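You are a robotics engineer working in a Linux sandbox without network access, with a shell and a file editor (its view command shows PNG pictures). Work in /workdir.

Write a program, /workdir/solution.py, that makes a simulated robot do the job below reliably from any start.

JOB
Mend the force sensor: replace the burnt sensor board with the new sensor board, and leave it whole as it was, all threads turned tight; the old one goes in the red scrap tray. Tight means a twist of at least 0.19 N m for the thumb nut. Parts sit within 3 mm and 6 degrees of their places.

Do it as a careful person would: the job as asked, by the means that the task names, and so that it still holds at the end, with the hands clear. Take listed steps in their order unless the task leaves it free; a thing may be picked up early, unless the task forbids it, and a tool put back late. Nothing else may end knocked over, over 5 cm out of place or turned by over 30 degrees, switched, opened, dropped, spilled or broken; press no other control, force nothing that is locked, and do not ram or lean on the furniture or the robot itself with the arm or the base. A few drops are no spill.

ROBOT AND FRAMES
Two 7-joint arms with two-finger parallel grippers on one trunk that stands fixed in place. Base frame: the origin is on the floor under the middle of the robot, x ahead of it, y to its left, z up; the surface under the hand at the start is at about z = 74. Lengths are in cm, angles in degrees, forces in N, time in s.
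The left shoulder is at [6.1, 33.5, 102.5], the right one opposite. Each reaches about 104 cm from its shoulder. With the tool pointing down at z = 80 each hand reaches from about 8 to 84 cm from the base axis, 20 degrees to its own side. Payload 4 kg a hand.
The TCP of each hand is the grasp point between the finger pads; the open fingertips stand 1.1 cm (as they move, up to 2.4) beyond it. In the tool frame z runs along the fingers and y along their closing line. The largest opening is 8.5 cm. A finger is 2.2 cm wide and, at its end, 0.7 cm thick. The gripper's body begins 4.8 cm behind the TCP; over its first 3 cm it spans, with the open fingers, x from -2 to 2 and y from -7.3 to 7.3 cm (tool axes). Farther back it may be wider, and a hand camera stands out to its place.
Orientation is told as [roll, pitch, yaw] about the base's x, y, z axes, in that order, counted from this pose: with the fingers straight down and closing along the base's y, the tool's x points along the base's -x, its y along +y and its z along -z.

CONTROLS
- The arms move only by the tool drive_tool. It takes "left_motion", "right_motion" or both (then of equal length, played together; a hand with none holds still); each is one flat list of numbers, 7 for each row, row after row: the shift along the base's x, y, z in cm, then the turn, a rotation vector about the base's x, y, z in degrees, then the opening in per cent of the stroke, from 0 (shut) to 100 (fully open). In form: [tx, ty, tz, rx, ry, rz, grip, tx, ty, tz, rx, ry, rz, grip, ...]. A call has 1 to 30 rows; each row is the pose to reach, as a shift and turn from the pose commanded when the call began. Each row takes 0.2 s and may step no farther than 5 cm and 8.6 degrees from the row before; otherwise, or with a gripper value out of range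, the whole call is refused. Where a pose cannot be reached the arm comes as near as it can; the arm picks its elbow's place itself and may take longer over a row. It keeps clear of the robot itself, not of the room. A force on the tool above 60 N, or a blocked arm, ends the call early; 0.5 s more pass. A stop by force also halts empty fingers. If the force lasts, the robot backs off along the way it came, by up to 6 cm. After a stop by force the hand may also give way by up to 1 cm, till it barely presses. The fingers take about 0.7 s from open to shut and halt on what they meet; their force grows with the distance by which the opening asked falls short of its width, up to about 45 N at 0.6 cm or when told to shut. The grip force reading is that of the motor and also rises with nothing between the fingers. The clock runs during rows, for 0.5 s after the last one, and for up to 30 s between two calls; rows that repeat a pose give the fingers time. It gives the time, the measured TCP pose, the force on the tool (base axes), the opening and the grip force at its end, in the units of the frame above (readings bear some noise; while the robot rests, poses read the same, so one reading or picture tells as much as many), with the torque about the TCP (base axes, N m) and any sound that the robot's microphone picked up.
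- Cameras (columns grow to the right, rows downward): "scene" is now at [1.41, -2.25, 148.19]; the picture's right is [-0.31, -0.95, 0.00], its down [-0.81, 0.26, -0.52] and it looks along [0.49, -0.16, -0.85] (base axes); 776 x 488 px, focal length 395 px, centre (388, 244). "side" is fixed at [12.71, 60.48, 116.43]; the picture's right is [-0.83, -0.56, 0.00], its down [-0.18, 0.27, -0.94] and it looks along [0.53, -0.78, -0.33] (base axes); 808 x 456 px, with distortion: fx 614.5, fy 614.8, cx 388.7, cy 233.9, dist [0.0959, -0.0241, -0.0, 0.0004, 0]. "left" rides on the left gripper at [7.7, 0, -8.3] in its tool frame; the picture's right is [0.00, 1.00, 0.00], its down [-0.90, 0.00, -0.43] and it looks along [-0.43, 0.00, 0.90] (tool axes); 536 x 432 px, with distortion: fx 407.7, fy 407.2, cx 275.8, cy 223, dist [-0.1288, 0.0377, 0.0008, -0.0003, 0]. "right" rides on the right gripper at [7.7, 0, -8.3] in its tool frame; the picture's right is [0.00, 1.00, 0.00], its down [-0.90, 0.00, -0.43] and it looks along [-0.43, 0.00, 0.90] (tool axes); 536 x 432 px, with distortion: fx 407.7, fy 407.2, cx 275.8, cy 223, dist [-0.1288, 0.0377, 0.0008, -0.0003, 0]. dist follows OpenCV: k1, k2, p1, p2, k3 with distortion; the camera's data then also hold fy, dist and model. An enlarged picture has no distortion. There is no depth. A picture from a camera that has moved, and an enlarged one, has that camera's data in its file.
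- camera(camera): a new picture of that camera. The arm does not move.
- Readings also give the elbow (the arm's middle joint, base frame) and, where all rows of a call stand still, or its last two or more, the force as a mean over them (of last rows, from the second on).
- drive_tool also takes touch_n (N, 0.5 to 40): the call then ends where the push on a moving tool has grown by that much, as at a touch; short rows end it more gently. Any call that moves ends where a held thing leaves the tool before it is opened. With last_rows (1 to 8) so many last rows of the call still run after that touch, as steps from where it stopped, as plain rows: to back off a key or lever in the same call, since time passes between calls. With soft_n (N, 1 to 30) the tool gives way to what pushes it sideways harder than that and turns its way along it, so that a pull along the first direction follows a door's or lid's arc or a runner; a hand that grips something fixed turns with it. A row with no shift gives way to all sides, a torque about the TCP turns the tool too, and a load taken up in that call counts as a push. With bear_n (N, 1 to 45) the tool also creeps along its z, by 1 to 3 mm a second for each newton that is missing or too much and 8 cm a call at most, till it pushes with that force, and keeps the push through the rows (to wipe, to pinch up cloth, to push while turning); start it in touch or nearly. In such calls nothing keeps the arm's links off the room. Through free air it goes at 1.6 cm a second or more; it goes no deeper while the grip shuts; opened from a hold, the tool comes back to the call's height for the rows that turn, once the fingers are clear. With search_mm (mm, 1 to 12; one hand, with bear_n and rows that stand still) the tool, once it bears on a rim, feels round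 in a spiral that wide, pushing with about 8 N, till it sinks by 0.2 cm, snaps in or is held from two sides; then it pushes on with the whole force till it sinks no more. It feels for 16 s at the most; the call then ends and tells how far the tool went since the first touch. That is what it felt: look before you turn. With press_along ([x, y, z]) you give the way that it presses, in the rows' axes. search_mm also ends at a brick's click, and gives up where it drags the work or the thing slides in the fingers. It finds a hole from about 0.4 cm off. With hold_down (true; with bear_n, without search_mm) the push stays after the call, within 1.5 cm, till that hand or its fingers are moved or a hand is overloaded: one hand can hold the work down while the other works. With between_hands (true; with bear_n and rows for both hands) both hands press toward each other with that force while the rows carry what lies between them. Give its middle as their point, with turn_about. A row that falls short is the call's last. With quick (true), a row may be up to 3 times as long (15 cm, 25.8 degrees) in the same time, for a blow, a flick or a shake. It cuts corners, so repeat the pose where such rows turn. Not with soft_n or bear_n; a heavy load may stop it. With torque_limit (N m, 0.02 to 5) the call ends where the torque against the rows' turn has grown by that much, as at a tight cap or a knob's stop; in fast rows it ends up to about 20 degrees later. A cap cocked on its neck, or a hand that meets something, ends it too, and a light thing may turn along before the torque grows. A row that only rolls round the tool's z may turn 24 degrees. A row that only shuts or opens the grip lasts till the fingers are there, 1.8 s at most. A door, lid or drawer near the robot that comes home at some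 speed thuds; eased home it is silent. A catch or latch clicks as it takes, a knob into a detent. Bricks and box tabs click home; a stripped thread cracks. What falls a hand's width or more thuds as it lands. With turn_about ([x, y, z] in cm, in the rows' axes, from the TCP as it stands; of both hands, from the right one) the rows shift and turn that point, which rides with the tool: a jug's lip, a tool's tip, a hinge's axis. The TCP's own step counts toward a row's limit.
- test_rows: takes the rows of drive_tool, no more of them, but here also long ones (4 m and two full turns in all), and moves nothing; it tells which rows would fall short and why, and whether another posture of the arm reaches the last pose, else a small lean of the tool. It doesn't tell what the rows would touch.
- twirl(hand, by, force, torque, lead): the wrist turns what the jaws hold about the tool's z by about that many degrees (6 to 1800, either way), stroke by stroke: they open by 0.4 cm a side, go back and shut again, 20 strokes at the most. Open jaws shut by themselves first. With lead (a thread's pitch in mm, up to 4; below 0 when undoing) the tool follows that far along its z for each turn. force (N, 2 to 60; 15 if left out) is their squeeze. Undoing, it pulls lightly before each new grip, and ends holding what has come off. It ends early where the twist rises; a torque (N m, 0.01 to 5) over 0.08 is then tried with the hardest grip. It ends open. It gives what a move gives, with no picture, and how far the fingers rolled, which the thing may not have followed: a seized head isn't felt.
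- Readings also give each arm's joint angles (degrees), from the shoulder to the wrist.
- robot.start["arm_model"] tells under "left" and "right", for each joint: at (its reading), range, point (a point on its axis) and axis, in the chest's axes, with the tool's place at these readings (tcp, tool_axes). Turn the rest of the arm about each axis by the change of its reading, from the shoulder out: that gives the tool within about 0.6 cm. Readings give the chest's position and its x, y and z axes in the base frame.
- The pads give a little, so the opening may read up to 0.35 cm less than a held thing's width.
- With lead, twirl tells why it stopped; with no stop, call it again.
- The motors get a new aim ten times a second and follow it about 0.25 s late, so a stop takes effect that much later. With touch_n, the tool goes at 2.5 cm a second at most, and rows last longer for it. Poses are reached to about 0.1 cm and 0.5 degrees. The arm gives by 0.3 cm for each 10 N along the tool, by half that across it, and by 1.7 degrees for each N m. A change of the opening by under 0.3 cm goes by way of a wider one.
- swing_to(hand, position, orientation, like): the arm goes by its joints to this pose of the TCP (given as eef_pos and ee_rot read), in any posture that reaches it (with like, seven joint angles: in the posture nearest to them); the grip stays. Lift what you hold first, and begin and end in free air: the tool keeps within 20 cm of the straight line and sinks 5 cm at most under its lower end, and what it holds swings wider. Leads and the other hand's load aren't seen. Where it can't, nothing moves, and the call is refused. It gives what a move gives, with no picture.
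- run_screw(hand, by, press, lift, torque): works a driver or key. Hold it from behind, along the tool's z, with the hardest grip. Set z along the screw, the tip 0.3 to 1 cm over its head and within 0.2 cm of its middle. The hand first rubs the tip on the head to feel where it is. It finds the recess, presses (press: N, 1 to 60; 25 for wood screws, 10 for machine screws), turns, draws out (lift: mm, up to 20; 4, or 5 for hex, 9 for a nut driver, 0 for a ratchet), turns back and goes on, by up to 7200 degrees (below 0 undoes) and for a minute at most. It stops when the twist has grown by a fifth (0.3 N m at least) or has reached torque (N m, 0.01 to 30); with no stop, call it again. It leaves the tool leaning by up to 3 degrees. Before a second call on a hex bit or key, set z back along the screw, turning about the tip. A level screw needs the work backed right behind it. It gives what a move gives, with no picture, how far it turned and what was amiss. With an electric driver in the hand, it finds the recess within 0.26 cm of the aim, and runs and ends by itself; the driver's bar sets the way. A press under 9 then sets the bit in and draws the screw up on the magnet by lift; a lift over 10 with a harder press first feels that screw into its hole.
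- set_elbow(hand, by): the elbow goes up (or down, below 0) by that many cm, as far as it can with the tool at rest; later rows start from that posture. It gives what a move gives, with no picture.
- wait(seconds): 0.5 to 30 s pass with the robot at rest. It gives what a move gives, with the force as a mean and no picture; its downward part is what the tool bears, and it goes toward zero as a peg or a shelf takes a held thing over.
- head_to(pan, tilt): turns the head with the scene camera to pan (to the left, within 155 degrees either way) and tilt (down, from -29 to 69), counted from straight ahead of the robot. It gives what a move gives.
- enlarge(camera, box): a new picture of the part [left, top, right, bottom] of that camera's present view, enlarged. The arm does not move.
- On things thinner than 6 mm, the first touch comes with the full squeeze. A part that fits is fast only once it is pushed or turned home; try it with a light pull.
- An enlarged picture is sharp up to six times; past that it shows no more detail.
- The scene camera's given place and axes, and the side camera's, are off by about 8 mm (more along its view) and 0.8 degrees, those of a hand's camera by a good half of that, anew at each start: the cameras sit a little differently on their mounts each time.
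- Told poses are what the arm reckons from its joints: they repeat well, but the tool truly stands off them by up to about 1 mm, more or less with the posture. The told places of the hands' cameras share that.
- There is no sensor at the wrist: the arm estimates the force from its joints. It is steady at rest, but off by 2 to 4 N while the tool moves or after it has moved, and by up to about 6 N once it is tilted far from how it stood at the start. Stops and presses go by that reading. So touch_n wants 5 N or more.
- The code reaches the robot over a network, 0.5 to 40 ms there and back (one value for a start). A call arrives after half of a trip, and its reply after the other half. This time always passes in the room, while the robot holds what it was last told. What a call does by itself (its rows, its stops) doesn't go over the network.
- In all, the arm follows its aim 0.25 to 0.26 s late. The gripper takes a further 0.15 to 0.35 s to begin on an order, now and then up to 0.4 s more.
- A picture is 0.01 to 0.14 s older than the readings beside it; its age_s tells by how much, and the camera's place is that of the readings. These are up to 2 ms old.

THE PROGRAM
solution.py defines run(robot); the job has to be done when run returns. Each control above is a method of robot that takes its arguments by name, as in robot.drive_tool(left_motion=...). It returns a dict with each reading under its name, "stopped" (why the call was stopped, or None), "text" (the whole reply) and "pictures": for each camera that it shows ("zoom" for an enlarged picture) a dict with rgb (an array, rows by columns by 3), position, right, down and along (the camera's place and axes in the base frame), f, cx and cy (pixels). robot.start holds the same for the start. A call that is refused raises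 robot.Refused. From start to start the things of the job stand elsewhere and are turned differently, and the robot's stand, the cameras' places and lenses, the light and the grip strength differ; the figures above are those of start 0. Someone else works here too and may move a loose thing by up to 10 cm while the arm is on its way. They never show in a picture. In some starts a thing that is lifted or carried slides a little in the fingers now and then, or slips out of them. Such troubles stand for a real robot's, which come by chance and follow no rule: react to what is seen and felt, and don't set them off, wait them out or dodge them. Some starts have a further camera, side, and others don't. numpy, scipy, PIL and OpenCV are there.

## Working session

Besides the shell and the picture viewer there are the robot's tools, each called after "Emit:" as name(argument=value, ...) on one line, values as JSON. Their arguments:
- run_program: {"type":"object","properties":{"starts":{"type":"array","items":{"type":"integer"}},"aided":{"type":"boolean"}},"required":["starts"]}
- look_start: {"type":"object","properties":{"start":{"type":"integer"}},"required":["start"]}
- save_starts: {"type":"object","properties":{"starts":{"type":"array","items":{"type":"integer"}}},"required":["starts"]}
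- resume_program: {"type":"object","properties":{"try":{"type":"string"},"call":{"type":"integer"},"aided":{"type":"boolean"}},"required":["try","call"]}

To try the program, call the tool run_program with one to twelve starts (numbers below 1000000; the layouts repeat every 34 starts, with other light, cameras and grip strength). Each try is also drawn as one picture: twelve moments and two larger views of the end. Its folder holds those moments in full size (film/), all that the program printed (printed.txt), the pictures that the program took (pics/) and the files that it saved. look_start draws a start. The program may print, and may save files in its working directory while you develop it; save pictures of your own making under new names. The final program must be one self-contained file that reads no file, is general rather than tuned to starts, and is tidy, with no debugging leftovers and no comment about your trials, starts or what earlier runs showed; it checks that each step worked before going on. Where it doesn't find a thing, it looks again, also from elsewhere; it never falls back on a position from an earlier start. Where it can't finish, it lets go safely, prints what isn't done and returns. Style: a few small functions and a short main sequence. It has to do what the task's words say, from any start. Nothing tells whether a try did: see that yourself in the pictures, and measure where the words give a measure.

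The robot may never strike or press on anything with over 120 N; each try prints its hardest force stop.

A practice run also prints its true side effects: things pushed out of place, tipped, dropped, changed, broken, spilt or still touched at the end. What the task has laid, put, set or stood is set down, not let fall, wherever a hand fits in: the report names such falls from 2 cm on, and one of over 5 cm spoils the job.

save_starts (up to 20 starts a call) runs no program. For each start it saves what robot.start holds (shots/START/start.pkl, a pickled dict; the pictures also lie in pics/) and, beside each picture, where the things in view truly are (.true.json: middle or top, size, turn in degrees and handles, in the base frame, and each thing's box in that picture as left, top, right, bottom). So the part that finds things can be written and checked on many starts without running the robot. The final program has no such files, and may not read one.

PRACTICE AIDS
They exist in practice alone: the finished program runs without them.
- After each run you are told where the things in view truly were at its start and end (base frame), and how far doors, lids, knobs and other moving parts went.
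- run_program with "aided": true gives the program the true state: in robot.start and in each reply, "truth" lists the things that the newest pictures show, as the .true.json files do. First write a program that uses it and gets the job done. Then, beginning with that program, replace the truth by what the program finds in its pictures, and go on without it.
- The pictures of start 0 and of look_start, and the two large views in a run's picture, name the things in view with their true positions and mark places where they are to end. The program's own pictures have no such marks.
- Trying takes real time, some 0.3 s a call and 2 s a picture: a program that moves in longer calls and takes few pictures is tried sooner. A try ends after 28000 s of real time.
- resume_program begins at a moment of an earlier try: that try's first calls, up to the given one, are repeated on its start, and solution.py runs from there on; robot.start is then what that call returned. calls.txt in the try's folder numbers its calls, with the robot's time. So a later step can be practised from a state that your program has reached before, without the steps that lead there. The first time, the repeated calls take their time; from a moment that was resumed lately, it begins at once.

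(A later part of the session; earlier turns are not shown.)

Emit:
run_program(starts=[47,58,59,60,61,62,63,64,65,66,67,68])

```text
start 47: the program ran to its end; ended at 1038 s after 504 calls; force stops 0; side effects: none; picture: runs/031_start47/film.png
truly, at the start (base frame, cm): new sensor board middle [62.2, -18.6, 74.5], turned 94.0 degrees; spacer frame middle [69.5, -5.0, 78.5], turned -90.0 degrees; measuring cross middle [69.5, -5.0, 79.6], turned -90.0 degrees; dust seal middle [69.5, -5.0, 80.6], turned -90.0 degrees; tool plate middle [69.5, -5.0, 82.0], turned -90.0 degrees; thumb nut middle [69.5, -1.2, 83.0], turned -90.0 degrees; thumb nut middle [69.5, -8.8, 83.0], turned -90.0 degrees; burnt sensor board middle [69.5, -5.0, 77.5], turned -90.0 degrees; red scrap tray top [81.0, 25.0, 74.4], turned -90.0 degrees; tennis ball middle [73.1, -39.2, 77.7], turned -75.0 degrees; sensor housing middle [69.5, -5.0, 78.5], turned -90.0 degrees; white dish middle [73.1, -39.2, 75.2], turned -75.0 degrees
truly, at the end (base frame, cm): new sensor board middle [69.5, -5.0, 77.5], turned 90.0 degrees; spacer frame middle [69.5, -5.0, 78.5], turned -90.0 degrees; measuring cross middle [69.5, -5.0, 79.6], turned -90.0 degrees; dust seal middle [69.5, -5.0, 80.6], turned -90.0 degrees; tool plate middle [69.5, -5.0, 82.0], turned -90.0 degrees; thumb nut middle [69.5, -1.2, 83.0], turned 95.0 degrees; thumb nut middle [69.5, -8.8, 83.0], turned 125.0 degrees; burnt sensor board middle [81.0, 24.9, 74.9], turned -90.0 degrees; red scrap tray top [81.0, 25.0, 74.4], turned -90.0 degrees; tennis ball middle [73.1, -39.2, 77.7], turned -75.0 degrees
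The force sensor is mended.

start 58: the program ran to its end; ended at 1076 s after 542 calls; force stops 0; side effects: none; picture: runs/031_start58/film.png
truly, at the start (base frame, cm): new sensor board middle [67.5, -22.1, 74.5], turned 27.0 degrees; spacer frame middle [64.5, -5.0, 78.5], turned -90.0 degrees; measuring cross middle [64.5, -5.0, 79.6], turned -90.0 degrees; dust seal middle [64.5, -5.0, 80.6], turned -90.0 degrees; tool plate middle [64.5, -5.0, 82.0], turned -90.0 degrees; thumb nut middle [64.5, -1.2, 83.0], turned -90.0 degrees; thumb nut middle [64.5, -8.8, 83.0], turned -90.0 degrees; burnt sensor board middle [64.5, -5.0, 77.5], turned -90.0 degrees; red scrap tray top [76.0, 25.0, 74.4], turned -90.0 degrees; red scrap tray middle [76.0, 25.0, 75.5], turned -90.0 degrees; sensor housing middle [64.5, -5.0, 78.5], turned -90.0 degrees; tennis ball middle [73.1, -41.3, 77.7], turned -97.0 degrees; white dish middle [73.1, -41.3, 75.2], turned -97.0 degrees
truly, at the end (base frame, cm): new sensor board middle [64.4, -4.9, 77.5], turned 90.0 degrees; spacer frame middle [64.4, -5.0, 78.5], turned -90.0 degrees; measuring cross middle [64.4, -5.0, 79.6], turned -90.0 degrees; dust seal middle [64.4, -5.0, 80.6], turned -90.0 degrees; tool plate middle [64.4, -5.0, 82.0], turned -90.0 degrees; thumb nut middle [64.4, -1.2, 83.0], turned 35.0 degrees; thumb nut middle [64.5, -8.8, 83.0], turned 127.0 degrees; burnt sensor board middle [78.0, 24.5, 74.9], turned -104.0 degrees; red scrap tray top [76.1, 25.0, 74.4], turned -90.0 degrees; tennis ball middle [73.1, -41.3, 77.7], turned -97.0 degrees
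Setback: the burnt sensor board slipped out of the fingers
Setback: the measuring cross slipped out of the fingers
The force sensor is mended.

start 59: the program ran to its end; ended at 1027 s after 524 calls; force stops 0; side effects: none; picture: runs/031_start59/film.png
truly, at the start (base frame, cm): new sensor board middle [64.2, 1.4, 74.5], turned 144.0 degrees; spacer frame middle [64.5, -10.0, 78.5], turned -90.0 degrees; measuring cross middle [64.5, -10.0, 79.6], turned -90.0 degrees; dust seal middle [64.5, -10.0, 80.6], turned -90.0 degrees; tool plate middle [64.5, -10.0, 82.0], turned -90.0 degrees; thumb nut middle [64.5, -6.2, 83.0], turned -90.0 degrees; thumb nut middle [64.5, -13.8, 83.0], turned -90.0 degrees; burnt sensor board middle [64.5, -10.0, 77.5], turned -90.0 degrees; red scrap tray top [76.0, 20.0, 74.4], turned -90.0 degrees; sensor housing middle [64.5, -10.0, 78.5], turned -90.0 degrees; red scrap tray middle [76.0, 20.0, 75.5], turned -90.0 degrees; tennis ball middle [82.6, -39.1, 77.7], turned -107.0 degrees
truly, at the end (base frame, cm): new sensor board middle [64.3, -10.0, 77.5], turned 89.0 degrees; spacer frame middle [64.3, -10.0, 78.5], turned -91.0 degrees; measuring cross middle [64.3, -10.0, 79.6], turned -91.0 degrees; dust seal middle [64.3, -10.0, 80.6], turned -91.0 degrees; tool plate middle [64.3, -10.0, 82.0], turned -91.0 degrees; thumb nut middle [64.4, -6.2, 83.0], turned 84.0 degrees; thumb nut middle [64.3, -13.8, 83.0], turned 168.0 degrees; burnt sensor board middle [76.1, 20.2, 74.9], turned -90.0 degrees; red scrap tray top [76.0, 20.0, 74.4], turned -90.0 degrees
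The force sensor is mended.

start 60: the program ran to its end; ended at 1014 s after 504 calls; force stops 0; side effects: none; picture: runs/031_start60/film.png
truly, at the start (base frame, cm): new sensor board middle [59.4, -32.5, 74.5], turned -161.0 degrees; spacer frame middle [64.5, -15.0, 78.5], turned -90.0 degrees; measuring cross middle [64.5, -15.0, 79.6], turned -90.0 degrees; dust seal middle [64.5, -15.0, 80.6], turned -90.0 degrees; tool plate middle [64.5, -15.0, 82.0], turned -90.0 degrees; thumb nut middle [64.5, -11.2, 83.0], turned -90.0 degrees; thumb nut middle [64.5, -18.8, 83.0], turned -90.0 degrees; burnt sensor board middle [64.5, -15.0, 77.5], turned -90.0 degrees; red scrap tray top [76.0, 15.0, 74.4], turned -90.0 degrees; sensor housing middle [64.5, -15.0, 78.5], turned -90.0 degrees; tennis ball middle [70.3, -49.4, 77.7], turned -84.0 degrees; white dish middle [70.3, -49.4, 75.2], turned -84.0 degrees; red scrap tray middle [76.0, 15.0, 75.5], turned -90.0 degrees
truly, at the end (base frame, cm): new sensor board middle [64.3, -15.0, 77.5], turned -89.0 degrees; spacer frame middle [64.4, -15.0, 78.5], turned 91.0 degrees; measuring cross middle [64.4, -15.0, 79.6], turned -89.0 degrees; dust seal middle [64.4, -15.0, 80.6], turned -89.0 degrees; tool plate middle [64.4, -15.0, 82.0], turned -89.0 degrees; thumb nut middle [64.3, -11.2, 83.0], turned 84.0 degrees; thumb nut middle [64.4, -18.8, 83.0], turned 112.0 degrees; burnt sensor board middle [76.0, 15.0, 74.9], turned -90.0 degrees; red scrap tray top [76.0, 15.0, 74.4], turned -90.0 degrees; tennis ball middle [70.3, -49.4, 77.7], turned -84.0 degrees; white dish middle [70.3, -49.4, 75.2], turned -84.0 degrees
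The force sensor is mended.

start 61: the program ran to its end; ended at 978 s after 513 calls; force stops 0; side effects: none; picture: runs/031_start61/film.png
truly, at the start (base frame, cm): new sensor board middle [61.9, -14.7, 74.5], turned -62.0 degrees; spacer frame middle [54.5, 0.0, 78.5], turned -90.0 degrees; measuring cross middle [54.5, 0.0, 79.6], turned -90.0 degrees; dust seal middle [54.5, 0.0, 80.6], turned -90.0 degrees; tool plate middle [54.5, 0.0, 82.0], turned -90.0 degrees; thumb nut middle [54.5, 3.8, 83.0], turned -90.0 degrees; thumb nut middle [54.5, -3.8, 83.0], turned -90.0 degrees; burnt sensor board middle [54.5, 0.0, 77.5], turned -90.0 degrees; red scrap tray top [66.0, 30.0, 74.4], turned -90.0 degrees; red scrap tray middle [66.0, 30.0, 75.5], turned -90.0 degrees; sensor housing middle [54.5, 0.0, 78.5], turned -90.0 degrees; tennis ball middle [56.7, -36.7, 77.7], turned -103.0 degrees; white dish middle [56.7, -36.7, 75.2], turned -103.0 degrees
truly, at the end (base frame, cm): new sensor board middle [54.6, 0.0, 77.5], turned -90.0 degrees; spacer frame middle [54.6, 0.1, 78.5], turned -90.0 degrees; measuring cross middle [54.6, 0.0, 79.6], turned -90.0 degrees; dust seal middle [54.6, 0.0, 80.6], turned -90.0 degrees; tool plate middle [54.6, 0.1, 82.0], turned -90.0 degrees; thumb nut middle [54.6, 3.9, 83.0], turned 145.0 degrees; thumb nut middle [54.6, -3.7, 83.0], turned -26.0 degrees; burnt sensor board middle [66.0, 30.0, 74.9], turned -90.0 degrees; red scrap tray top [66.0, 30.0, 74.4], turned -90.0 degrees; tennis ball middle [56.7, -36.7, 77.7], turned -103.0 degrees; white dish middle [56.7, -36.7, 75.2], turned -103.0 degrees; red scrap tray middle [66.0, 30.0, 75.5], turned -90.0 degrees
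The force sensor is mended.

start 62: the program ran to its end; ended at 995 s after 505 calls; force stops 0; side effects: none; picture: runs/031_start62/film.png
truly, at the start (base frame, cm): new sensor board middle [53.5, -21.3, 74.5], turned -42.0 degrees; spacer frame middle [59.5, -5.0, 78.5], turned -90.0 degrees; measuring cross middle [59.5, -5.0, 79.6], turned -90.0 degrees; dust seal middle [59.5, -5.0, 80.6], turned -90.0 degrees; tool plate middle [59.5, -5.0, 82.0], turned -90.0 degrees; thumb nut middle [59.5, -1.2, 83.0], turned -90.0 degrees; thumb nut middle [59.5, -8.8, 83.0], turned -90.0 degrees; burnt sensor board middle [59.5, -5.0, 77.5], turned -90.0 degrees; red scrap tray top [71.0, 25.0, 74.4], turned -90.0 degrees; sensor housing middle [59.5, -5.0, 78.5], turned -90.0 degrees; red scrap tray middle [71.0, 25.0, 75.5], turned -90.0 degrees
truly, at the end (base frame, cm): new sensor board middle [59.4, -4.9, 77.5], turned -89.0 degrees; spacer frame middle [59.4, -4.9, 78.5], turned -89.0 degrees; measuring cross middle [59.4, -4.9, 79.6], turned 90.0 degrees; dust seal middle [59.4, -4.9, 80.6], turned -90.0 degrees; tool plate middle [59.4, -4.9, 82.0], turned -90.0 degrees; thumb nut middle [59.4, -1.1, 83.0], turned 82.0 degrees; thumb nut middle [59.4, -8.7, 83.0], turned 73.0 degrees; burnt sensor board middle [71.1, 25.0, 74.9], turned -90.0 degrees; red scrap tray top [71.0, 25.0, 74.4], turned -90.0 degrees; tennis ball middle [72.1, -39.0, 77.7], turned -115.0 degrees
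The force sensor is mended.

start 63: the program ran to its end; ended at 1064 s after 552 calls; force stops 0; side effects: none; picture: runs/031_start63/film.png
truly, at the start (base frame, cm): new sensor board middle [54.1, -22.4, 74.5], turned -106.0 degrees; spacer frame middle [59.5, -10.0, 78.5], turned -90.0 degrees; measuring cross middle [59.5, -10.0, 79.6], turned -90.0 degrees; dust seal middle [59.5, -10.0, 80.6], turned -90.0 degrees; tool plate middle [59.5, -10.0, 82.0], turned -90.0 degrees; thumb nut middle [59.5, -6.2, 83.0], turned -90.0 degrees; thumb nut middle [59.5, -13.8, 83.0], turned -90.0 degrees; burnt sensor board middle [59.5, -10.0, 77.5], turned -90.0 degrees; red scrap tray top [71.0, 20.0, 74.4], turned -90.0 degrees; sensor housing middle [59.5, -10.0, 78.5], turned -90.0 degrees; tennis ball middle [66.3, -44.6, 77.7], turned -54.0 degrees; white dish middle [66.3, -44.6, 75.2], turned -54.0 degrees; red scrap tray middle [71.0, 20.0, 75.5], turned -90.0 degrees
truly, at the end (base frame, cm): new sensor board middle [59.6, -10.0, 77.5], turned -90.0 degrees; spacer frame middle [59.6, -10.0, 78.5], turned -90.0 degrees; measuring cross middle [59.6, -10.0, 79.6], turned -90.0 degrees; dust seal middle [59.6, -10.0, 80.6], turned -90.0 degrees; tool plate middle [59.5, -10.0, 82.0], turned -90.0 degrees; thumb nut middle [59.6, -6.2, 83.0], turned 86.0 degrees; thumb nut middle [59.6, -13.8, 83.0], turned 123.0 degrees; burnt sensor board middle [71.0, 20.0, 74.9], turned -90.0 degrees; red scrap tray top [71.0, 20.0, 74.4], turned -90.0 degrees; tennis ball middle [66.3, -44.6, 77.7], turned -54.0 degrees; white dish middle [66.3, -44.6, 75.2], turned -54.0 degrees
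Setback: the dust seal slipped out of the fingers
Setback: the tool plate slipped out of the fingers
The force sensor is mended.

start 64: the program ran to its end; ended at 1023 s after 525 calls; force stops 0; side effects: none; picture: runs/031_start64/film.png
truly, at the start (base frame, cm): new sensor board middle [65.7, -11.0, 74.5], turned 167.0 degrees; spacer frame middle [59.5, 5.0, 78.5], turned -90.0 degrees; measuring cross middle [59.5, 5.0, 79.6], turned -90.0 degrees; dust seal middle [59.5, 5.0, 80.6], turned -90.0 degrees; tool plate middle [59.5, 5.0, 82.0], turned -90.0 degrees; thumb nut middle [59.5, 8.8, 83.0], turned -90.0 degrees; thumb nut middle [59.5, 1.2, 83.0], turned -90.0 degrees; burnt sensor board middle [59.5, 5.0, 77.5], turned -90.0 degrees; red scrap tray top [71.0, 35.0, 74.4], turned -90.0 degrees; tennis ball middle [63.2, -23.7, 77.7], turned -100.0 degrees; white dish middle [63.2, -23.7, 75.2], turned -100.0 degrees; sensor housing middle [59.5, 5.0, 78.5], turned -90.0 degrees; red scrap tray middle [71.0, 35.0, 75.5], turned -90.0 degrees
truly, at the end (base frame, cm): new sensor board middle [59.5, 5.0, 77.5], turned 90.0 degrees; spacer frame middle [59.5, 4.9, 78.5], turned -90.0 degrees; measuring cross middle [59.5, 4.9, 79.6], turned -90.0 degrees; dust seal middle [59.5, 4.9, 80.6], turned -90.0 degrees; tool plate middle [59.5, 5.0, 82.0], turned -90.0 degrees; thumb nut middle [59.5, 8.8, 83.0], turned 158.0 degrees; thumb nut middle [59.5, 1.2, 83.0], turned 170.0 degrees; burnt sensor board middle [71.1, 34.8, 74.9], turned 90.0 degrees; red scrap tray top [71.0, 35.0, 74.4], turned -90.0 degrees; tennis ball middle [63.2, -23.7, 77.7], turned -100.0 degrees; white dish middle [63.2, -23.7, 75.2],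 turned -100.0 degrees
Setback: the tool plate slipped out of the fingers
The force sensor is mended.

start 65: the program ran to its end; ended at 1028 s after 529 calls; force stops 0; side effects: none; picture: runs/031_start65/film.png
truly, at the start (base frame, cm): new sensor board middle [57.3, -12.6, 74.5], turned -54.0 degrees; spacer frame middle [64.5, 5.0, 78.5], turned -90.0 degrees; measuring cross middle [64.5, 5.0, 79.6], turned -90.0 degrees; dust seal middle [64.5, 5.0, 80.6], turned -90.0 degrees; tool plate middle [64.5, 5.0, 82.0], turned -90.0 degrees; thumb nut middle [64.5, 8.8, 83.0], turned -90.0 degrees; thumb nut middle [64.5, 1.2, 83.0], turned -90.0 degrees; burnt sensor board middle [64.5, 5.0, 77.5], turned -90.0 degrees; red scrap tray top [76.0, 35.0, 74.4], turned -90.0 degrees; sensor housing middle [64.5, 5.0, 78.5], turned -90.0 degrees; red scrap tray middle [76.0, 35.0, 75.5], turned -90.0 degrees
truly, at the end (base frame, cm): new sensor board middle [64.7, 4.8, 77.5], turned -91.0 degrees; spacer frame middle [64.7, 4.8, 78.5], turned -91.0 degrees; measuring cross middle [64.7, 4.8, 79.6], turned -91.0 degrees; dust seal middle [64.7, 4.9, 80.6], turned -91.0 degrees; tool plate middle [64.7, 4.8, 82.0], turned -91.0 degrees; thumb nut middle [64.8, 8.6, 83.0], turned 128.0 degrees; thumb nut middle [64.6, 1.0, 83.0], turned 127.0 degrees; burnt sensor board middle [76.2, 35.1, 74.9], turned 90.0 degrees; red scrap tray top [76.0, 35.0, 74.4], turned -90.0 degrees
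Setback: the tool plate slipped out of the fingers
The force sensor is mended.

start 66: the program ran to its end; ended at 996 s after 504 calls; force stops 0; side effects: none; picture: runs/031_start66/film.png
truly, at the start (base frame, cm): new sensor board middle [59.8, -27.3, 74.5], turned 173.0 degrees; spacer frame middle [59.5, -10.0, 78.5], turned -90.0 degrees; measuring cross middle [59.5, -10.0, 79.6], turned -90.0 degrees; dust seal middle [59.5, -10.0, 80.6], turned -90.0 degrees; tool plate middle [59.5, -10.0, 82.0], turned -90.0 degrees; thumb nut middle [59.5, -6.2, 83.0], turned -90.0 degrees; thumb nut middle [59.5, -13.8, 83.0], turned -90.0 degrees; burnt sensor board middle [59.5, -10.0, 77.5], turned -90.0 degrees; red scrap tray top [71.0, 20.0, 74.4], turned -90.0 degrees; sensor housing middle [59.5, -10.0, 78.5], turned -90.0 degrees; tennis ball middle [70.0, -43.3, 77.7], turned -51.0 degrees; white dish middle [70.0, -43.3, 75.2], turned -51.0 degrees; leaflet middle [81.0, -12.2, 87.3], turned -86.0 degrees; red scrap tray middle [71.0, 20.0, 75.5], turned -90.0 degrees
truly, at the end (base frame, cm): new sensor board middle [59.3, -10.0, 77.5], turned -90.0 degrees; spacer frame middle [59.3, -10.0, 78.5], turned 90.0 degrees; measuring cross middle [59.3, -10.0, 79.6], turned 90.0 degrees; dust seal middle [59.3, -10.0, 80.6], turned -90.0 degrees; tool plate middle [59.3, -10.0, 82.0], turned -90.0 degrees; thumb nut middle [59.3, -6.2, 83.0], turned 55.0 degrees; thumb nut middle [59.3, -13.8, 83.0], turned 142.0 degrees; burnt sensor board middle [71.0, 20.0, 74.9], turned -90.0 degrees; red scrap tray top [71.0, 20.0, 74.4], turned -90.0 degrees; tennis ball middle [70.0, -43.3, 77.7], turned -51.0 degrees; white dish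 middle [70.0, -43.3, 75.2], turned -51.0 degrees
The force sensor is mended.

start 67: the program ran to its end; ended at 1016 s after 502 calls; force stops 0; side effects: none; picture: runs/031_start67/film.png
truly, at the start (base frame, cm): new sensor board middle [60.9, -29.7, 74.5], turned 90.0 degrees; spacer frame middle [64.5, 0.0, 78.5], turned -90.0 degrees; measuring cross middle [64.5, 0.0, 79.6], turned -90.0 degrees; dust seal middle [64.5, 0.0, 80.6], turned -90.0 degrees; tool plate middle [64.5, 0.0, 82.0], turned -90.0 degrees; thumb nut middle [64.5, 3.8, 83.0], turned -90.0 degrees; thumb nut middle [64.5, -3.8, 83.0], turned -90.0 degrees; burnt sensor board middle [64.5, 0.0, 77.5], turned -90.0 degrees; red scrap tray top [76.0, 30.0, 74.4], turned -90.0 degrees; sensor housing middle [64.5, 0.0, 78.5], turned -90.0 degrees; red scrap tray middle [76.0, 30.0, 75.5], turned -90.0 degrees
truly, at the end (base frame, cm): new sensor board middle [64.6, 0.0, 77.5], turned 90.0 degrees; spacer frame middle [64.6, 0.0, 78.5], turned -90.0 degrees; measuring cross middle [64.6, 0.0, 79.6], turned -90.0 degrees; dust seal middle [64.6, 0.0, 80.6], turned -90.0 degrees; tool plate middle [64.6, -0.1, 82.0], turned -90.0 degrees; thumb nut middle [64.6, 3.8, 83.0], turned 56.0 degrees; thumb nut middle [64.6, -3.8, 83.0], turned 114.0 degrees; burnt sensor board middle [76.2, 30.2, 74.9], turned -90.0 degrees; red scrap tray top [76.0, 30.0, 74.4], turned -90.0 degrees
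The force sensor is mended.

start 68: the program ran to its end; ended at 1041 s after 519 calls; force stops 0; side effects: none; picture: runs/031_start68/film.png
truly, at the start (base frame, cm): new sensor board middle [56.5, -20.3, 74.5], turned 108.0 degrees; spacer frame middle [64.5, -15.0, 78.5], turned -90.0 degrees; measuring cross middle [64.5, -15.0, 79.6], turned -90.0 degrees; dust seal middle [64.5, -15.0, 80.6], turned -90.0 degrees; tool plate middle [64.5, -15.0, 82.0], turned -90.0 degrees; thumb nut middle [64.5, -11.2, 83.0], turned -90.0 degrees; thumb nut middle [64.5, -18.8, 83.0], turned -90.0 degrees; burnt sensor board middle [64.5, -15.0, 77.5], turned -90.0 degrees; red scrap tray top [76.0, 15.0, 74.4], turned -90.0 degrees; sensor housing middle [64.5, -15.0, 78.5], turned -90.0 degrees; tennis ball middle [69.4, -50.8, 77.7], turned -82.0 degrees; red scrap tray middle [76.0, 15.0, 75.5], turned -90.0 degrees; white dish middle [69.4, -50.8, 75.2], turned -82.0 degrees
truly, at the end (base frame, cm): new sensor board middle [64.5, -15.0, 77.5], turned 90.0 degrees; spacer frame middle [64.5, -15.0, 78.5], turned -90.0 degrees; measuring cross middle [64.5, -15.0, 79.6], turned 90.0 degrees; dust seal middle [64.5, -15.0, 80.6], turned -90.0 degrees; tool plate middle [64.5, -15.0, 82.0], turned -90.0 degrees; thumb nut middle [64.5, -11.2, 83.0], turned 82.0 degrees; thumb nut middle [64.5, -18.8, 83.0], turned 102.0 degrees; burnt sensor board middle [76.0, 14.9, 74.9], turned -90.0 degrees; red scrap tray top [76.0, 15.0, 74.4], turned -90.0 degrees; tennis ball middle [69.4, -50.8, 77.7], turned -82.0 degrees; white dish middle [69.4, -50.8, 75.2], turned -82.0 degrees
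The force sensor is mended.
```

View /workdir/runs/031_start58/film.png

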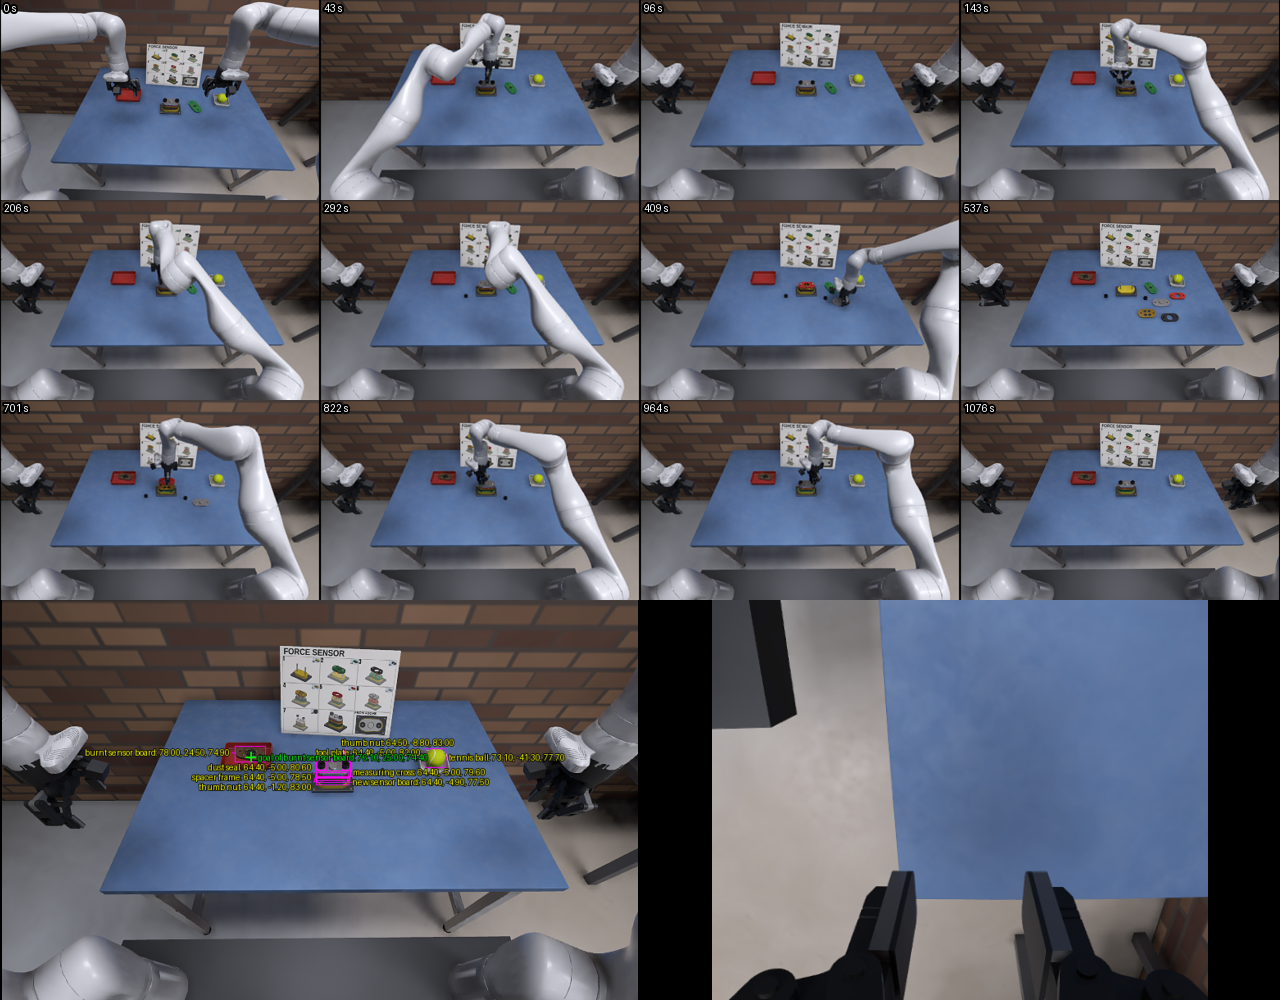

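```bash
cd /workdir && mkdir -p dev_v6 && cp dev/p*.py solution.py dev_v6/ && md5sum solution.py
```

```text
aedddd9be7851718b94096ea07b450d3  solution.py
```

Emit:
run_program(starts=[69,70,71,72,73,74,75,76,77,78,79,81])

```text
start 69: the program ran to its end; ended at 1065 s after 531 calls; force stops 0; side effects: none; picture: runs/032_start69/film.png
truly, at the start (base frame, cm): new sensor board middle [62.2, -21.7, 74.5], turned 172.0 degrees; spacer frame middle [69.5, -5.0, 78.5], turned -90.0 degrees; measuring cross middle [69.5, -5.0, 79.6], turned -90.0 degrees; dust seal middle [69.5, -5.0, 80.6], turned -90.0 degrees; tool plate middle [69.5, -5.0, 82.0], turned -90.0 degrees; thumb nut middle [69.5, -1.2, 83.0], turned -90.0 degrees; thumb nut middle [69.5, -8.8, 83.0], turned -90.0 degrees; burnt sensor board middle [69.5, -5.0, 77.5], turned -90.0 degrees; red scrap tray top [81.0, 25.0, 74.4], turned -90.0 degrees; sensor housing middle [69.5, -5.0, 78.5], turned -90.0 degrees
truly, at the end (base frame, cm): new sensor board middle [69.3, -5.0, 77.5], turned -89.0 degrees; spacer frame middle [69.3, -5.0, 78.5], turned -89.0 degrees; measuring cross middle [69.3, -5.0, 79.6], turned -89.0 degrees; dust seal middle [69.3, -5.0, 80.6], turned -89.0 degrees; tool plate middle [69.3, -5.0, 82.0], turned -89.0 degrees; thumb nut middle [69.2, -1.2, 83.0], turned 77.0 degrees; thumb nut middle [69.3, -8.8, 83.0], turned 78.0 degrees; burnt sensor board middle [81.0, 25.0, 74.9], turned -90.0 degrees; red scrap tray top [81.0, 25.0, 74.4], turned -90.0 degrees
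Setback: the spacer frame slipped out of the fingers
The force sensor is mended.

start 70: the program ran to its end; ended at 1066 s after 519 calls; force stops 0; side effects: none; picture: runs/032_start70/film.png
truly, at the start (base frame, cm): new sensor board middle [63.2, -17.9, 74.5], turned 53.0 degrees; spacer frame middle [69.5, -5.0, 78.5], turned -90.0 degrees; measuring cross middle [69.5, -5.0, 79.6], turned -90.0 degrees; dust seal middle [69.5, -5.0, 80.6], turned -90.0 degrees; tool plate middle [69.5, -5.0, 82.0], turned -90.0 degrees; thumb nut middle [69.5, -1.2, 83.0], turned -90.0 degrees; thumb nut middle [69.5, -8.8, 83.0], turned -90.0 degrees; burnt sensor board middle [69.5, -5.0, 77.5], turned -90.0 degrees; red scrap tray top [81.0, 25.0, 74.4], turned -90.0 degrees
truly, at the end (base frame, cm): new sensor board middle [69.5, -5.0, 77.5], turned 90.0 degrees; spacer frame middle [69.5, -5.0, 78.5], turned -90.0 degrees; measuring cross middle [69.5, -5.0, 79.6], turned -90.0 degrees; dust seal middle [69.5, -5.0, 80.6], turned -91.0 degrees; tool plate middle [69.5, -5.0, 82.0], turned -90.0 degrees; thumb nut middle [69.5, -1.2, 83.0], turned 125.0 degrees; thumb nut middle [69.4, -8.8, 83.0], turned 127.0 degrees; burnt sensor board middle [81.2, 24.9, 74.9], turned -90.0 degrees; red scrap tray top [81.0, 25.0, 74.4], turned -90.0 degrees
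Setback: the measuring cross slipped out of the fingers
The force sensor is mended.

start 71: the program ran to its end; ended at 1042 s after 547 calls; force stops 0; side effects: none; picture: runs/032_start71/film.png
truly, at the start (base frame, cm): new sensor board middle [51.2, -23.6, 74.5], turned -80.0 degrees; spacer frame middle [54.5, 5.0, 78.5], turned -90.0 degrees; measuring cross middle [54.5, 5.0, 79.6], turned -90.0 degrees; dust seal middle [54.5, 5.0, 80.6], turned -90.0 degrees; tool plate middle [54.5, 5.0, 82.0], turned -90.0 degrees; thumb nut middle [54.5, 8.8, 83.0], turned -90.0 degrees; thumb nut middle [54.5, 1.2, 83.0], turned -90.0 degrees; burnt sensor board middle [54.5, 5.0, 77.5], turned -90.0 degrees; red scrap tray top [66.0, 35.0, 74.4], turned -90.0 degrees; tennis ball middle [63.6, -26.7, 77.7], turned -58.0 degrees; white dish middle [63.6, -26.7, 75.2], turned -58.0 degrees; red scrap tray middle [66.0, 35.0, 75.5], turned -90.0 degrees; sensor housing middle [54.5, 5.0, 78.5], turned -90.0 degrees
truly, at the end (base frame, cm): new sensor board middle [54.6, 5.1, 77.5], turned -90.0 degrees; spacer frame middle [54.6, 5.2, 78.5], turned -90.0 degrees; measuring cross middle [54.6, 5.2, 79.6], turned -90.0 degrees; dust seal middle [54.6, 5.2, 80.6], turned -90.0 degrees; tool plate middle [54.6, 5.1, 82.0], turned -90.0 degrees; thumb nut middle [54.6, 9.0, 83.0], turned 153.0 degrees; thumb nut middle [54.6, 1.4, 83.0], turned -180.0 degrees; burnt sensor board middle [66.1, 35.0, 74.9], turned 90.0 degrees; red scrap tray top [66.0, 35.0, 74.4], turned -90.0 degrees; tennis ball middle [63.6, -26.7, 77.7], turned -58.0 degrees; red scrap tray middle [66.0, 35.0, 75.5], turned -90.0 degrees; white dish middle [63.6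, -26.7, 75.2], turned -58.0 degrees
Setback: the new sensor board slipped out of the fingers
The force sensor is mended.

start 72: the program ran to its end; ended at 1088 s after 566 calls; force stops 0; side effects: none; picture: runs/032_start72/film.png
truly, at the start (base frame, cm): new sensor board middle [54.0, -32.3, 74.5], turned 100.0 degrees; spacer frame middle [59.5, -10.0, 78.5], turned -90.0 degrees; measuring cross middle [59.5, -10.0, 79.6], turned -90.0 degrees; dust seal middle [59.5, -10.0, 80.6], turned -90.0 degrees; tool plate middle [59.5, -10.0, 82.0], turned -90.0 degrees; thumb nut middle [59.5, -6.2, 83.0], turned -90.0 degrees; thumb nut middle [59.5, -13.8, 83.0], turned -90.0 degrees; burnt sensor board middle [59.5, -10.0, 77.5], turned -90.0 degrees; red scrap tray top [71.0, 20.0, 74.4], turned -90.0 degrees; red scrap tray middle [71.0, 20.0, 75.5], turned -90.0 degrees; sensor housing middle [59.5, -10.0, 78.5], turned -90.0 degrees; tennis ball middle [62.6, -49.3, 77.7], turned -66.0 degrees; white dish middle [62.6, -49.3, 75.2], turned -66.0 degrees
truly, at the end (base frame, cm): new sensor board middle [59.8, -9.8, 77.5], turned 92.0 degrees; spacer frame middle [59.8, -9.8, 78.5], turned -88.0 degrees; measuring cross middle [59.8, -9.8, 79.6], turned 92.0 degrees; dust seal middle [59.8, -9.8, 80.6], turned -88.0 degrees; tool plate middle [59.8, -9.8, 82.0], turned -87.0 degrees; thumb nut middle [59.7, -6.0, 83.0], turned 104.0 degrees; thumb nut middle [59.9, -13.6, 83.0], turned 172.0 degrees; burnt sensor board middle [71.1, 20.0, 74.9], turned -90.0 degrees; red scrap tray top [71.0, 20.0, 74.4], turned -90.0 degrees; tennis ball middle [62.6, -49.3, 77.7], turned -66.0 degrees; white dish middle [62.6, -49.3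, 75.2], turned -66.0 degrees
Setback: the burnt sensor board slipped out of the fingers
Setback: the tool plate slipped out of the fingers
The force sensor is mended.

start 73: the program ran to its end; ended at 1041 s after 505 calls; force stops 0; side effects: none; picture: runs/032_start73/film.png
truly, at the start (base frame, cm): new sensor board middle [64.9, -30.2, 74.5], turned 84.0 degrees; spacer frame middle [69.5, -5.0, 78.5], turned -90.0 degrees; measuring cross middle [69.5, -5.0, 79.6], turned -90.0 degrees; dust seal middle [69.5, -5.0, 80.6], turned -90.0 degrees; tool plate middle [69.5, -5.0, 82.0], turned -90.0 degrees; thumb nut middle [69.5, -1.2, 83.0], turned -90.0 degrees; thumb nut middle [69.5, -8.8, 83.0], turned -90.0 degrees; burnt sensor board middle [69.5, -5.0, 77.5], turned -90.0 degrees; red scrap tray top [81.0, 25.0, 74.4], turned -90.0 degrees; sensor housing middle [69.5, -5.0, 78.5], turned -90.0 degrees; red scrap tray middle [81.0, 25.0, 75.5], turned -90.0 degrees
truly, at the end (base frame, cm): new sensor board middle [69.6, -5.0, 77.5], turned 90.0 degrees; spacer frame middle [69.6, -5.0, 78.5], turned -90.0 degrees; measuring cross middle [69.6, -5.0, 79.6], turned -90.0 degrees; dust seal middle [69.6, -5.0, 80.6], turned -90.0 degrees; tool plate middle [69.6, -5.0, 82.0], turned -90.0 degrees; thumb nut middle [69.6, -1.2, 83.0], turned 94.0 degrees; thumb nut middle [69.6, -8.8, 83.0], turned 79.0 degrees; burnt sensor board middle [81.2, 25.0, 74.9], turned -90.0 degrees; red scrap tray top [81.0, 25.0, 74.4], turned -90.0 degrees
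The force sensor is mended.

start 74: the program ran to its end; ended at 1015 s after 502 calls; force stops 0; side effects: none; picture: runs/032_start74/film.png
truly, at the start (base frame, cm): new sensor board middle [62.2, -17.7, 74.5], turned 179.0 degrees; spacer frame middle [64.5, -5.0, 78.5], turned -90.0 degrees; measuring cross middle [64.5, -5.0, 79.6], turned -90.0 degrees; dust seal middle [64.5, -5.0, 80.6], turned -90.0 degrees; tool plate middle [64.5, -5.0, 82.0], turned -90.0 degrees; thumb nut middle [64.5, -1.2, 83.0], turned -90.0 degrees; thumb nut middle [64.5, -8.8, 83.0], turned -90.0 degrees; burnt sensor board middle [64.5, -5.0, 77.5], turned -90.0 degrees; red scrap tray top [76.0, 25.0, 74.4], turned -90.0 degrees; red scrap tray middle [76.0, 25.0, 75.5], turned -90.0 degrees; sensor housing middle [64.5, -5.0, 78.5], turned -90.0 degrees; tennis ball middle [68.3, -35.2, 77.7], turned -78.0 degrees
truly, at the end (base frame, cm): new sensor board middle [64.5, -5.1, 77.5], turned -89.0 degrees; spacer frame middle [64.5, -5.1, 78.5], turned -89.0 degrees; measuring cross middle [64.5, -5.1, 79.6], turned -90.0 degrees; dust seal middle [64.5, -5.1, 80.6], turned -89.0 degrees; tool plate middle [64.5, -5.1, 82.0], turned -89.0 degrees; thumb nut middle [64.5, -1.3, 83.0], turned 50.0 degrees; thumb nut middle [64.5, -8.9, 83.0], turned 85.0 degrees; burnt sensor board middle [76.0, 25.0, 74.9], turned -90.0 degrees; red scrap tray top [76.0, 25.0, 74.4], turned -90.0 degrees; tennis ball middle [68.3, -35.2, 77.7], turned -78.0 degrees; white dish middle [68.3, -35.2, 75.2], turned -78.0 degrees
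The force sensor is mended.

start 75: the program ran to its end; ended at 999 s after 507 calls; force stops 0; side effects: none; picture: runs/032_start75/film.png
truly, at the start (base frame, cm): new sensor board middle [46.1, -21.8, 74.5], turned -100.0 degrees; spacer frame middle [54.5, -10.0, 78.5], turned -90.0 degrees; measuring cross middle [54.5, -10.0, 79.6], turned -90.0 degrees; dust seal middle [54.5, -10.0, 80.6], turned -90.0 degrees; tool plate middle [54.5, -10.0, 82.0], turned -90.0 degrees; thumb nut middle [54.5, -6.2, 83.0], turned -90.0 degrees; thumb nut middle [54.5, -13.8, 83.0], turned -90.0 degrees; burnt sensor board middle [54.5, -10.0, 77.5], turned -90.0 degrees; red scrap tray top [66.0, 20.0, 74.4], turned -90.0 degrees; sensor housing middle [54.5, -10.0, 78.5], turned -90.0 degrees; red scrap tray middle [66.0, 20.0, 75.5], turned -90.0 degrees; tennis ball middle [56.5, -46.2, 77.7], turned -107.0 degrees; leaflet middle [76.3, -14.2, 87.3], turned -83.0 degrees
truly, at the end (base frame, cm): new sensor board middle [54.6, -9.9, 77.5], turned -90.0 degrees; spacer frame middle [54.6, -9.9, 78.5], turned -90.0 degrees; measuring cross middle [54.6, -9.9, 79.6], turned -90.0 degrees; dust seal middle [54.6, -9.9, 80.6], turned 90.0 degrees; tool plate middle [54.6, -9.9, 82.0], turned -90.0 degrees; thumb nut middle [54.6, -6.1, 83.0], turned 31.0 degrees; thumb nut middle [54.6, -13.7, 83.0], turned 102.0 degrees; burnt sensor board middle [66.0, 20.0, 74.9], turned -90.0 degrees; red scrap tray top [66.0, 20.0, 74.4], turned -90.0 degrees; tennis ball middle [56.5, -46.2, 77.7], turned -107.0 degrees; white dish middle [56.5, -46.2, 75.2], turned -107.0 degrees
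The force sensor is mended.

start 76: the program ran to its end; ended at 1019 s after 519 calls; force stops 0; side effects: none; picture: runs/032_start76/film.png
truly, at the start (base frame, cm): new sensor board middle [72.8, -18.8, 74.5], turned -71.0 degrees; spacer frame middle [64.5, 0.0, 78.5], turned -90.0 degrees; measuring cross middle [64.5, 0.0, 79.6], turned -90.0 degrees; dust seal middle [64.5, 0.0, 80.6], turned -90.0 degrees; tool plate middle [64.5, 0.0, 82.0], turned -90.0 degrees; thumb nut middle [64.5, 3.8, 83.0], turned -90.0 degrees; thumb nut middle [64.5, -3.8, 83.0], turned -90.0 degrees; burnt sensor board middle [64.5, 0.0, 77.5], turned -90.0 degrees; red scrap tray top [76.0, 30.0, 74.4], turned -90.0 degrees; sensor housing middle [64.5, 0.0, 78.5], turned -90.0 degrees; tennis ball middle [67.4, -40.4, 77.7], turned -79.0 degrees; white dish middle [67.4, -40.4, 75.2], turned -79.0 degrees; red scrap tray middle [76.0, 30.0, 75.5], turned -90.0 degrees
truly, at the end (base frame, cm): new sensor board middle [64.5, -0.1, 77.5], turned -90.0 degrees; spacer frame middle [64.5, 0.0, 78.5], turned -90.0 degrees; measuring cross middle [64.5, -0.1, 79.6], turned -90.0 degrees; dust seal middle [64.5, -0.1, 80.6], turned -90.0 degrees; tool plate middle [64.5, -0.1, 82.0], turned -90.0 degrees; thumb nut middle [64.5, 3.7, 83.0], turned 126.0 degrees; thumb nut middle [64.5, -3.9, 83.0], turned 165.0 degrees; burnt sensor board middle [76.1, 30.2, 74.9], turned -90.0 degrees; red scrap tray top [76.0, 30.0, 74.4], turned -90.0 degrees; tennis ball middle [67.4, -40.4, 77.7], turned -79.0 degrees; white dish middle [67.4, -40.4, 75.2], turned -79.0 degrees
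The force sensor is mended.

start 77: the program ran to its end; ended at 989 s after 505 calls; force stops 0; side effects: none; picture: runs/032_start77/film.png
truly, at the start (base frame, cm): new sensor board middle [54.5, -21.6, 74.5], turned -43.0 degrees; spacer frame middle [59.5, -10.0, 78.5], turned -90.0 degrees; measuring cross middle [59.5, -10.0, 79.6], turned -90.0 degrees; dust seal middle [59.5, -10.0, 80.6], turned -90.0 degrees; tool plate middle [59.5, -10.0, 82.0], turned -90.0 degrees; thumb nut middle [59.5, -6.2, 83.0], turned -90.0 degrees; thumb nut middle [59.5, -13.8, 83.0], turned -90.0 degrees; burnt sensor board middle [59.5, -10.0, 77.5], turned -90.0 degrees; red scrap tray top [71.0, 20.0, 74.4], turned -90.0 degrees; tennis ball middle [62.1, -47.1, 77.7], turned -81.0 degrees; sensor housing middle [59.5, -10.0, 78.5], turned -90.0 degrees; white dish middle [62.1, -47.1, 75.2], turned -81.0 degrees; red scrap tray middle [71.0, 20.0, 75.5], turned -90.0 degrees
truly, at the end (base frame, cm): new sensor board middle [59.3, -10.1, 77.5], turned -91.0 degrees; spacer frame middle [59.3, -10.1, 78.5], turned 89.0 degrees; measuring cross middle [59.3, -10.1, 79.6], turned -90.0 degrees; dust seal middle [59.3, -10.1, 80.6], turned -91.0 degrees; tool plate middle [59.3, -10.1, 82.0], turned -91.0 degrees; thumb nut middle [59.3, -6.3, 83.0], turned 63.0 degrees; thumb nut middle [59.2, -13.9, 83.0], turned 93.0 degrees; burnt sensor board middle [71.1, 20.0, 74.9], turned -90.0 degrees; red scrap tray top [71.0, 20.0, 74.4], turned -90.0 degrees; tennis ball middle [62.1, -47.1, 77.7], turned -81.0 degrees; white dish middle [62.1, -47.1, 75.2], turned -81.0 degrees
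The force sensor is mended.

start 78: the program ran to its end; ended at 1023 s after 505 calls; force stops 0; side effects: none; picture: runs/032_start78/film.png
truly, at the start (base frame, cm): new sensor board middle [60.6, -12.7, 74.5], turned 132.0 degrees; spacer frame middle [69.5, -5.0, 78.5], turned -90.0 degrees; measuring cross middle [69.5, -5.0, 79.6], turned -90.0 degrees; dust seal middle [69.5, -5.0, 80.6], turned -90.0 degrees; tool plate middle [69.5, -5.0, 82.0], turned -90.0 degrees; thumb nut middle [69.5, -1.2, 83.0], turned -90.0 degrees; thumb nut middle [69.5, -8.8, 83.0], turned -90.0 degrees; burnt sensor board middle [69.5, -5.0, 77.5], turned -90.0 degrees; red scrap tray top [81.0, 25.0, 74.4], turned -90.0 degrees; tennis ball middle [74.6, -38.2, 77.7], turned -117.0 degrees; sensor housing middle [69.5, -5.0, 78.5], turned -90.0 degrees; white dish middle [74.6, -38.2, 75.2], turned -117.0 degrees; red scrap tray middle [81.0, 25.0, 75.5], turned -90.0 degrees
truly, at the end (base frame, cm): new sensor board middle [69.4, -5.0, 77.5], turned 90.0 degrees; spacer frame middle [69.4, -5.0, 78.5], turned -90.0 degrees; measuring cross middle [69.4, -5.0, 79.6], turned -90.0 degrees; dust seal middle [69.4, -5.0, 80.6], turned -90.0 degrees; tool plate middle [69.4, -5.0, 82.0], turned -90.0 degrees; thumb nut middle [69.4, -1.2, 83.0], turned 105.0 degrees; thumb nut middle [69.4, -8.8, 83.0], turned 93.0 degrees; burnt sensor board middle [81.0, 25.0, 74.9], turned -90.0 degrees; red scrap tray top [81.0, 25.0, 74.4], turned -90.0 degrees
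The force sensor is mended.

start 79: the program ran to its end; ended at 1095 s after 556 calls; force stops 0; side effects: none; picture: runs/032_start79/film.png
truly, at the start (base frame, cm): new sensor board middle [67.0, -15.0, 74.5], turned -32.0 degrees; spacer frame middle [64.5, 0.0, 78.5], turned -90.0 degrees; measuring cross middle [64.5, 0.0, 79.6], turned -90.0 degrees; dust seal middle [64.5, 0.0, 80.6], turned -90.0 degrees; tool plate middle [64.5, 0.0, 82.0], turned -90.0 degrees; thumb nut middle [64.5, 3.8, 83.0], turned -90.0 degrees; thumb nut middle [64.5, -3.8, 83.0], turned -90.0 degrees; burnt sensor board middle [64.5, 0.0, 77.5], turned -90.0 degrees; red scrap tray top [76.0, 30.0, 74.4], turned -90.0 degrees; sensor housing middle [64.5, 0.0, 78.5], turned -90.0 degrees; tennis ball middle [72.9, -36.3, 77.7], turned -95.0 degrees; white dish middle [72.9, -36.3, 75.2], turned -95.0 degrees; leaflet middle [87.9, -4.4, 87.3], turned -96.0 degrees
truly, at the end (base frame, cm): new sensor board middle [64.5, 0.0, 77.5], turned -90.0 degrees; spacer frame middle [64.5, 0.0, 78.5], turned -90.0 degrees; measuring cross middle [64.5, 0.0, 79.6], turned -90.0 degrees; dust seal middle [64.5, 0.0, 80.6], turned -90.0 degrees; tool plate middle [64.5, 0.0, 82.0], turned -90.0 degrees; thumb nut middle [64.5, 3.8, 83.0], turned 123.0 degrees; thumb nut middle [64.5, -3.8, 83.0], turned 149.0 degrees; burnt sensor board middle [75.9, 30.0, 74.9], turned -90.0 degrees; red scrap tray top [76.0, 30.0, 74.4], turned -90.0 degrees
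Setback: the dust seal slipped out of the fingers
Setback: the burnt sensor board slipped out of the fingers
The force sensor is mended.

start 81: the program ran to its end; ended at 1054 s after 511 calls; force stops 0; side effects: none; picture: runs/032_start81/film.png
truly, at the start (base frame, cm): new sensor board middle [62.2, -18.6, 74.5], turned 94.0 degrees; spacer frame middle [69.5, -5.0, 78.5], turned -90.0 degrees; measuring cross middle [69.5, -5.0, 79.6], turned -90.0 degrees; dust seal middle [69.5, -5.0, 80.6], turned -90.0 degrees; tool plate middle [69.5, -5.0, 82.0], turned -90.0 degrees; thumb nut middle [69.5, -1.2, 83.0], turned -90.0 degrees; thumb nut middle [69.5, -8.8, 83.0], turned -90.0 degrees; burnt sensor board middle [69.5, -5.0, 77.5], turned -90.0 degrees; red scrap tray top [81.0, 25.0, 74.4], turned -90.0 degrees; sensor housing middle [69.5, -5.0, 78.5], turned -90.0 degrees; tennis ball middle [73.1, -39.2, 77.7], turned -75.0 degrees; white dish middle [73.1, -39.2, 75.2], turned -75.0 degrees; red scrap tray middle [81.0, 25.0, 75.5], turned -90.0 degrees
truly, at the end (base frame, cm): new sensor board middle [69.6, -5.0, 77.5], turned 90.0 degrees; spacer frame middle [69.6, -5.0, 78.5], turned -90.0 degrees; measuring cross middle [69.6, -5.0, 79.6], turned -90.0 degrees; dust seal middle [69.6, -5.0, 80.6], turned -90.0 degrees; tool plate middle [69.6, -5.0, 82.0], turned -90.0 degrees; thumb nut middle [69.6, -1.2, 83.0], turned 101.0 degrees; thumb nut middle [69.6, -8.8, 83.0], turned 129.0 degrees; burnt sensor board middle [81.2, 24.9, 74.9], turned -90.0 degrees; red scrap tray top [81.0, 25.0, 74.4], turned -90.0 degrees; tennis ball middle [73.1, -39.2, 77.7], turned -75.0 degrees
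The force sensor is mended.
```

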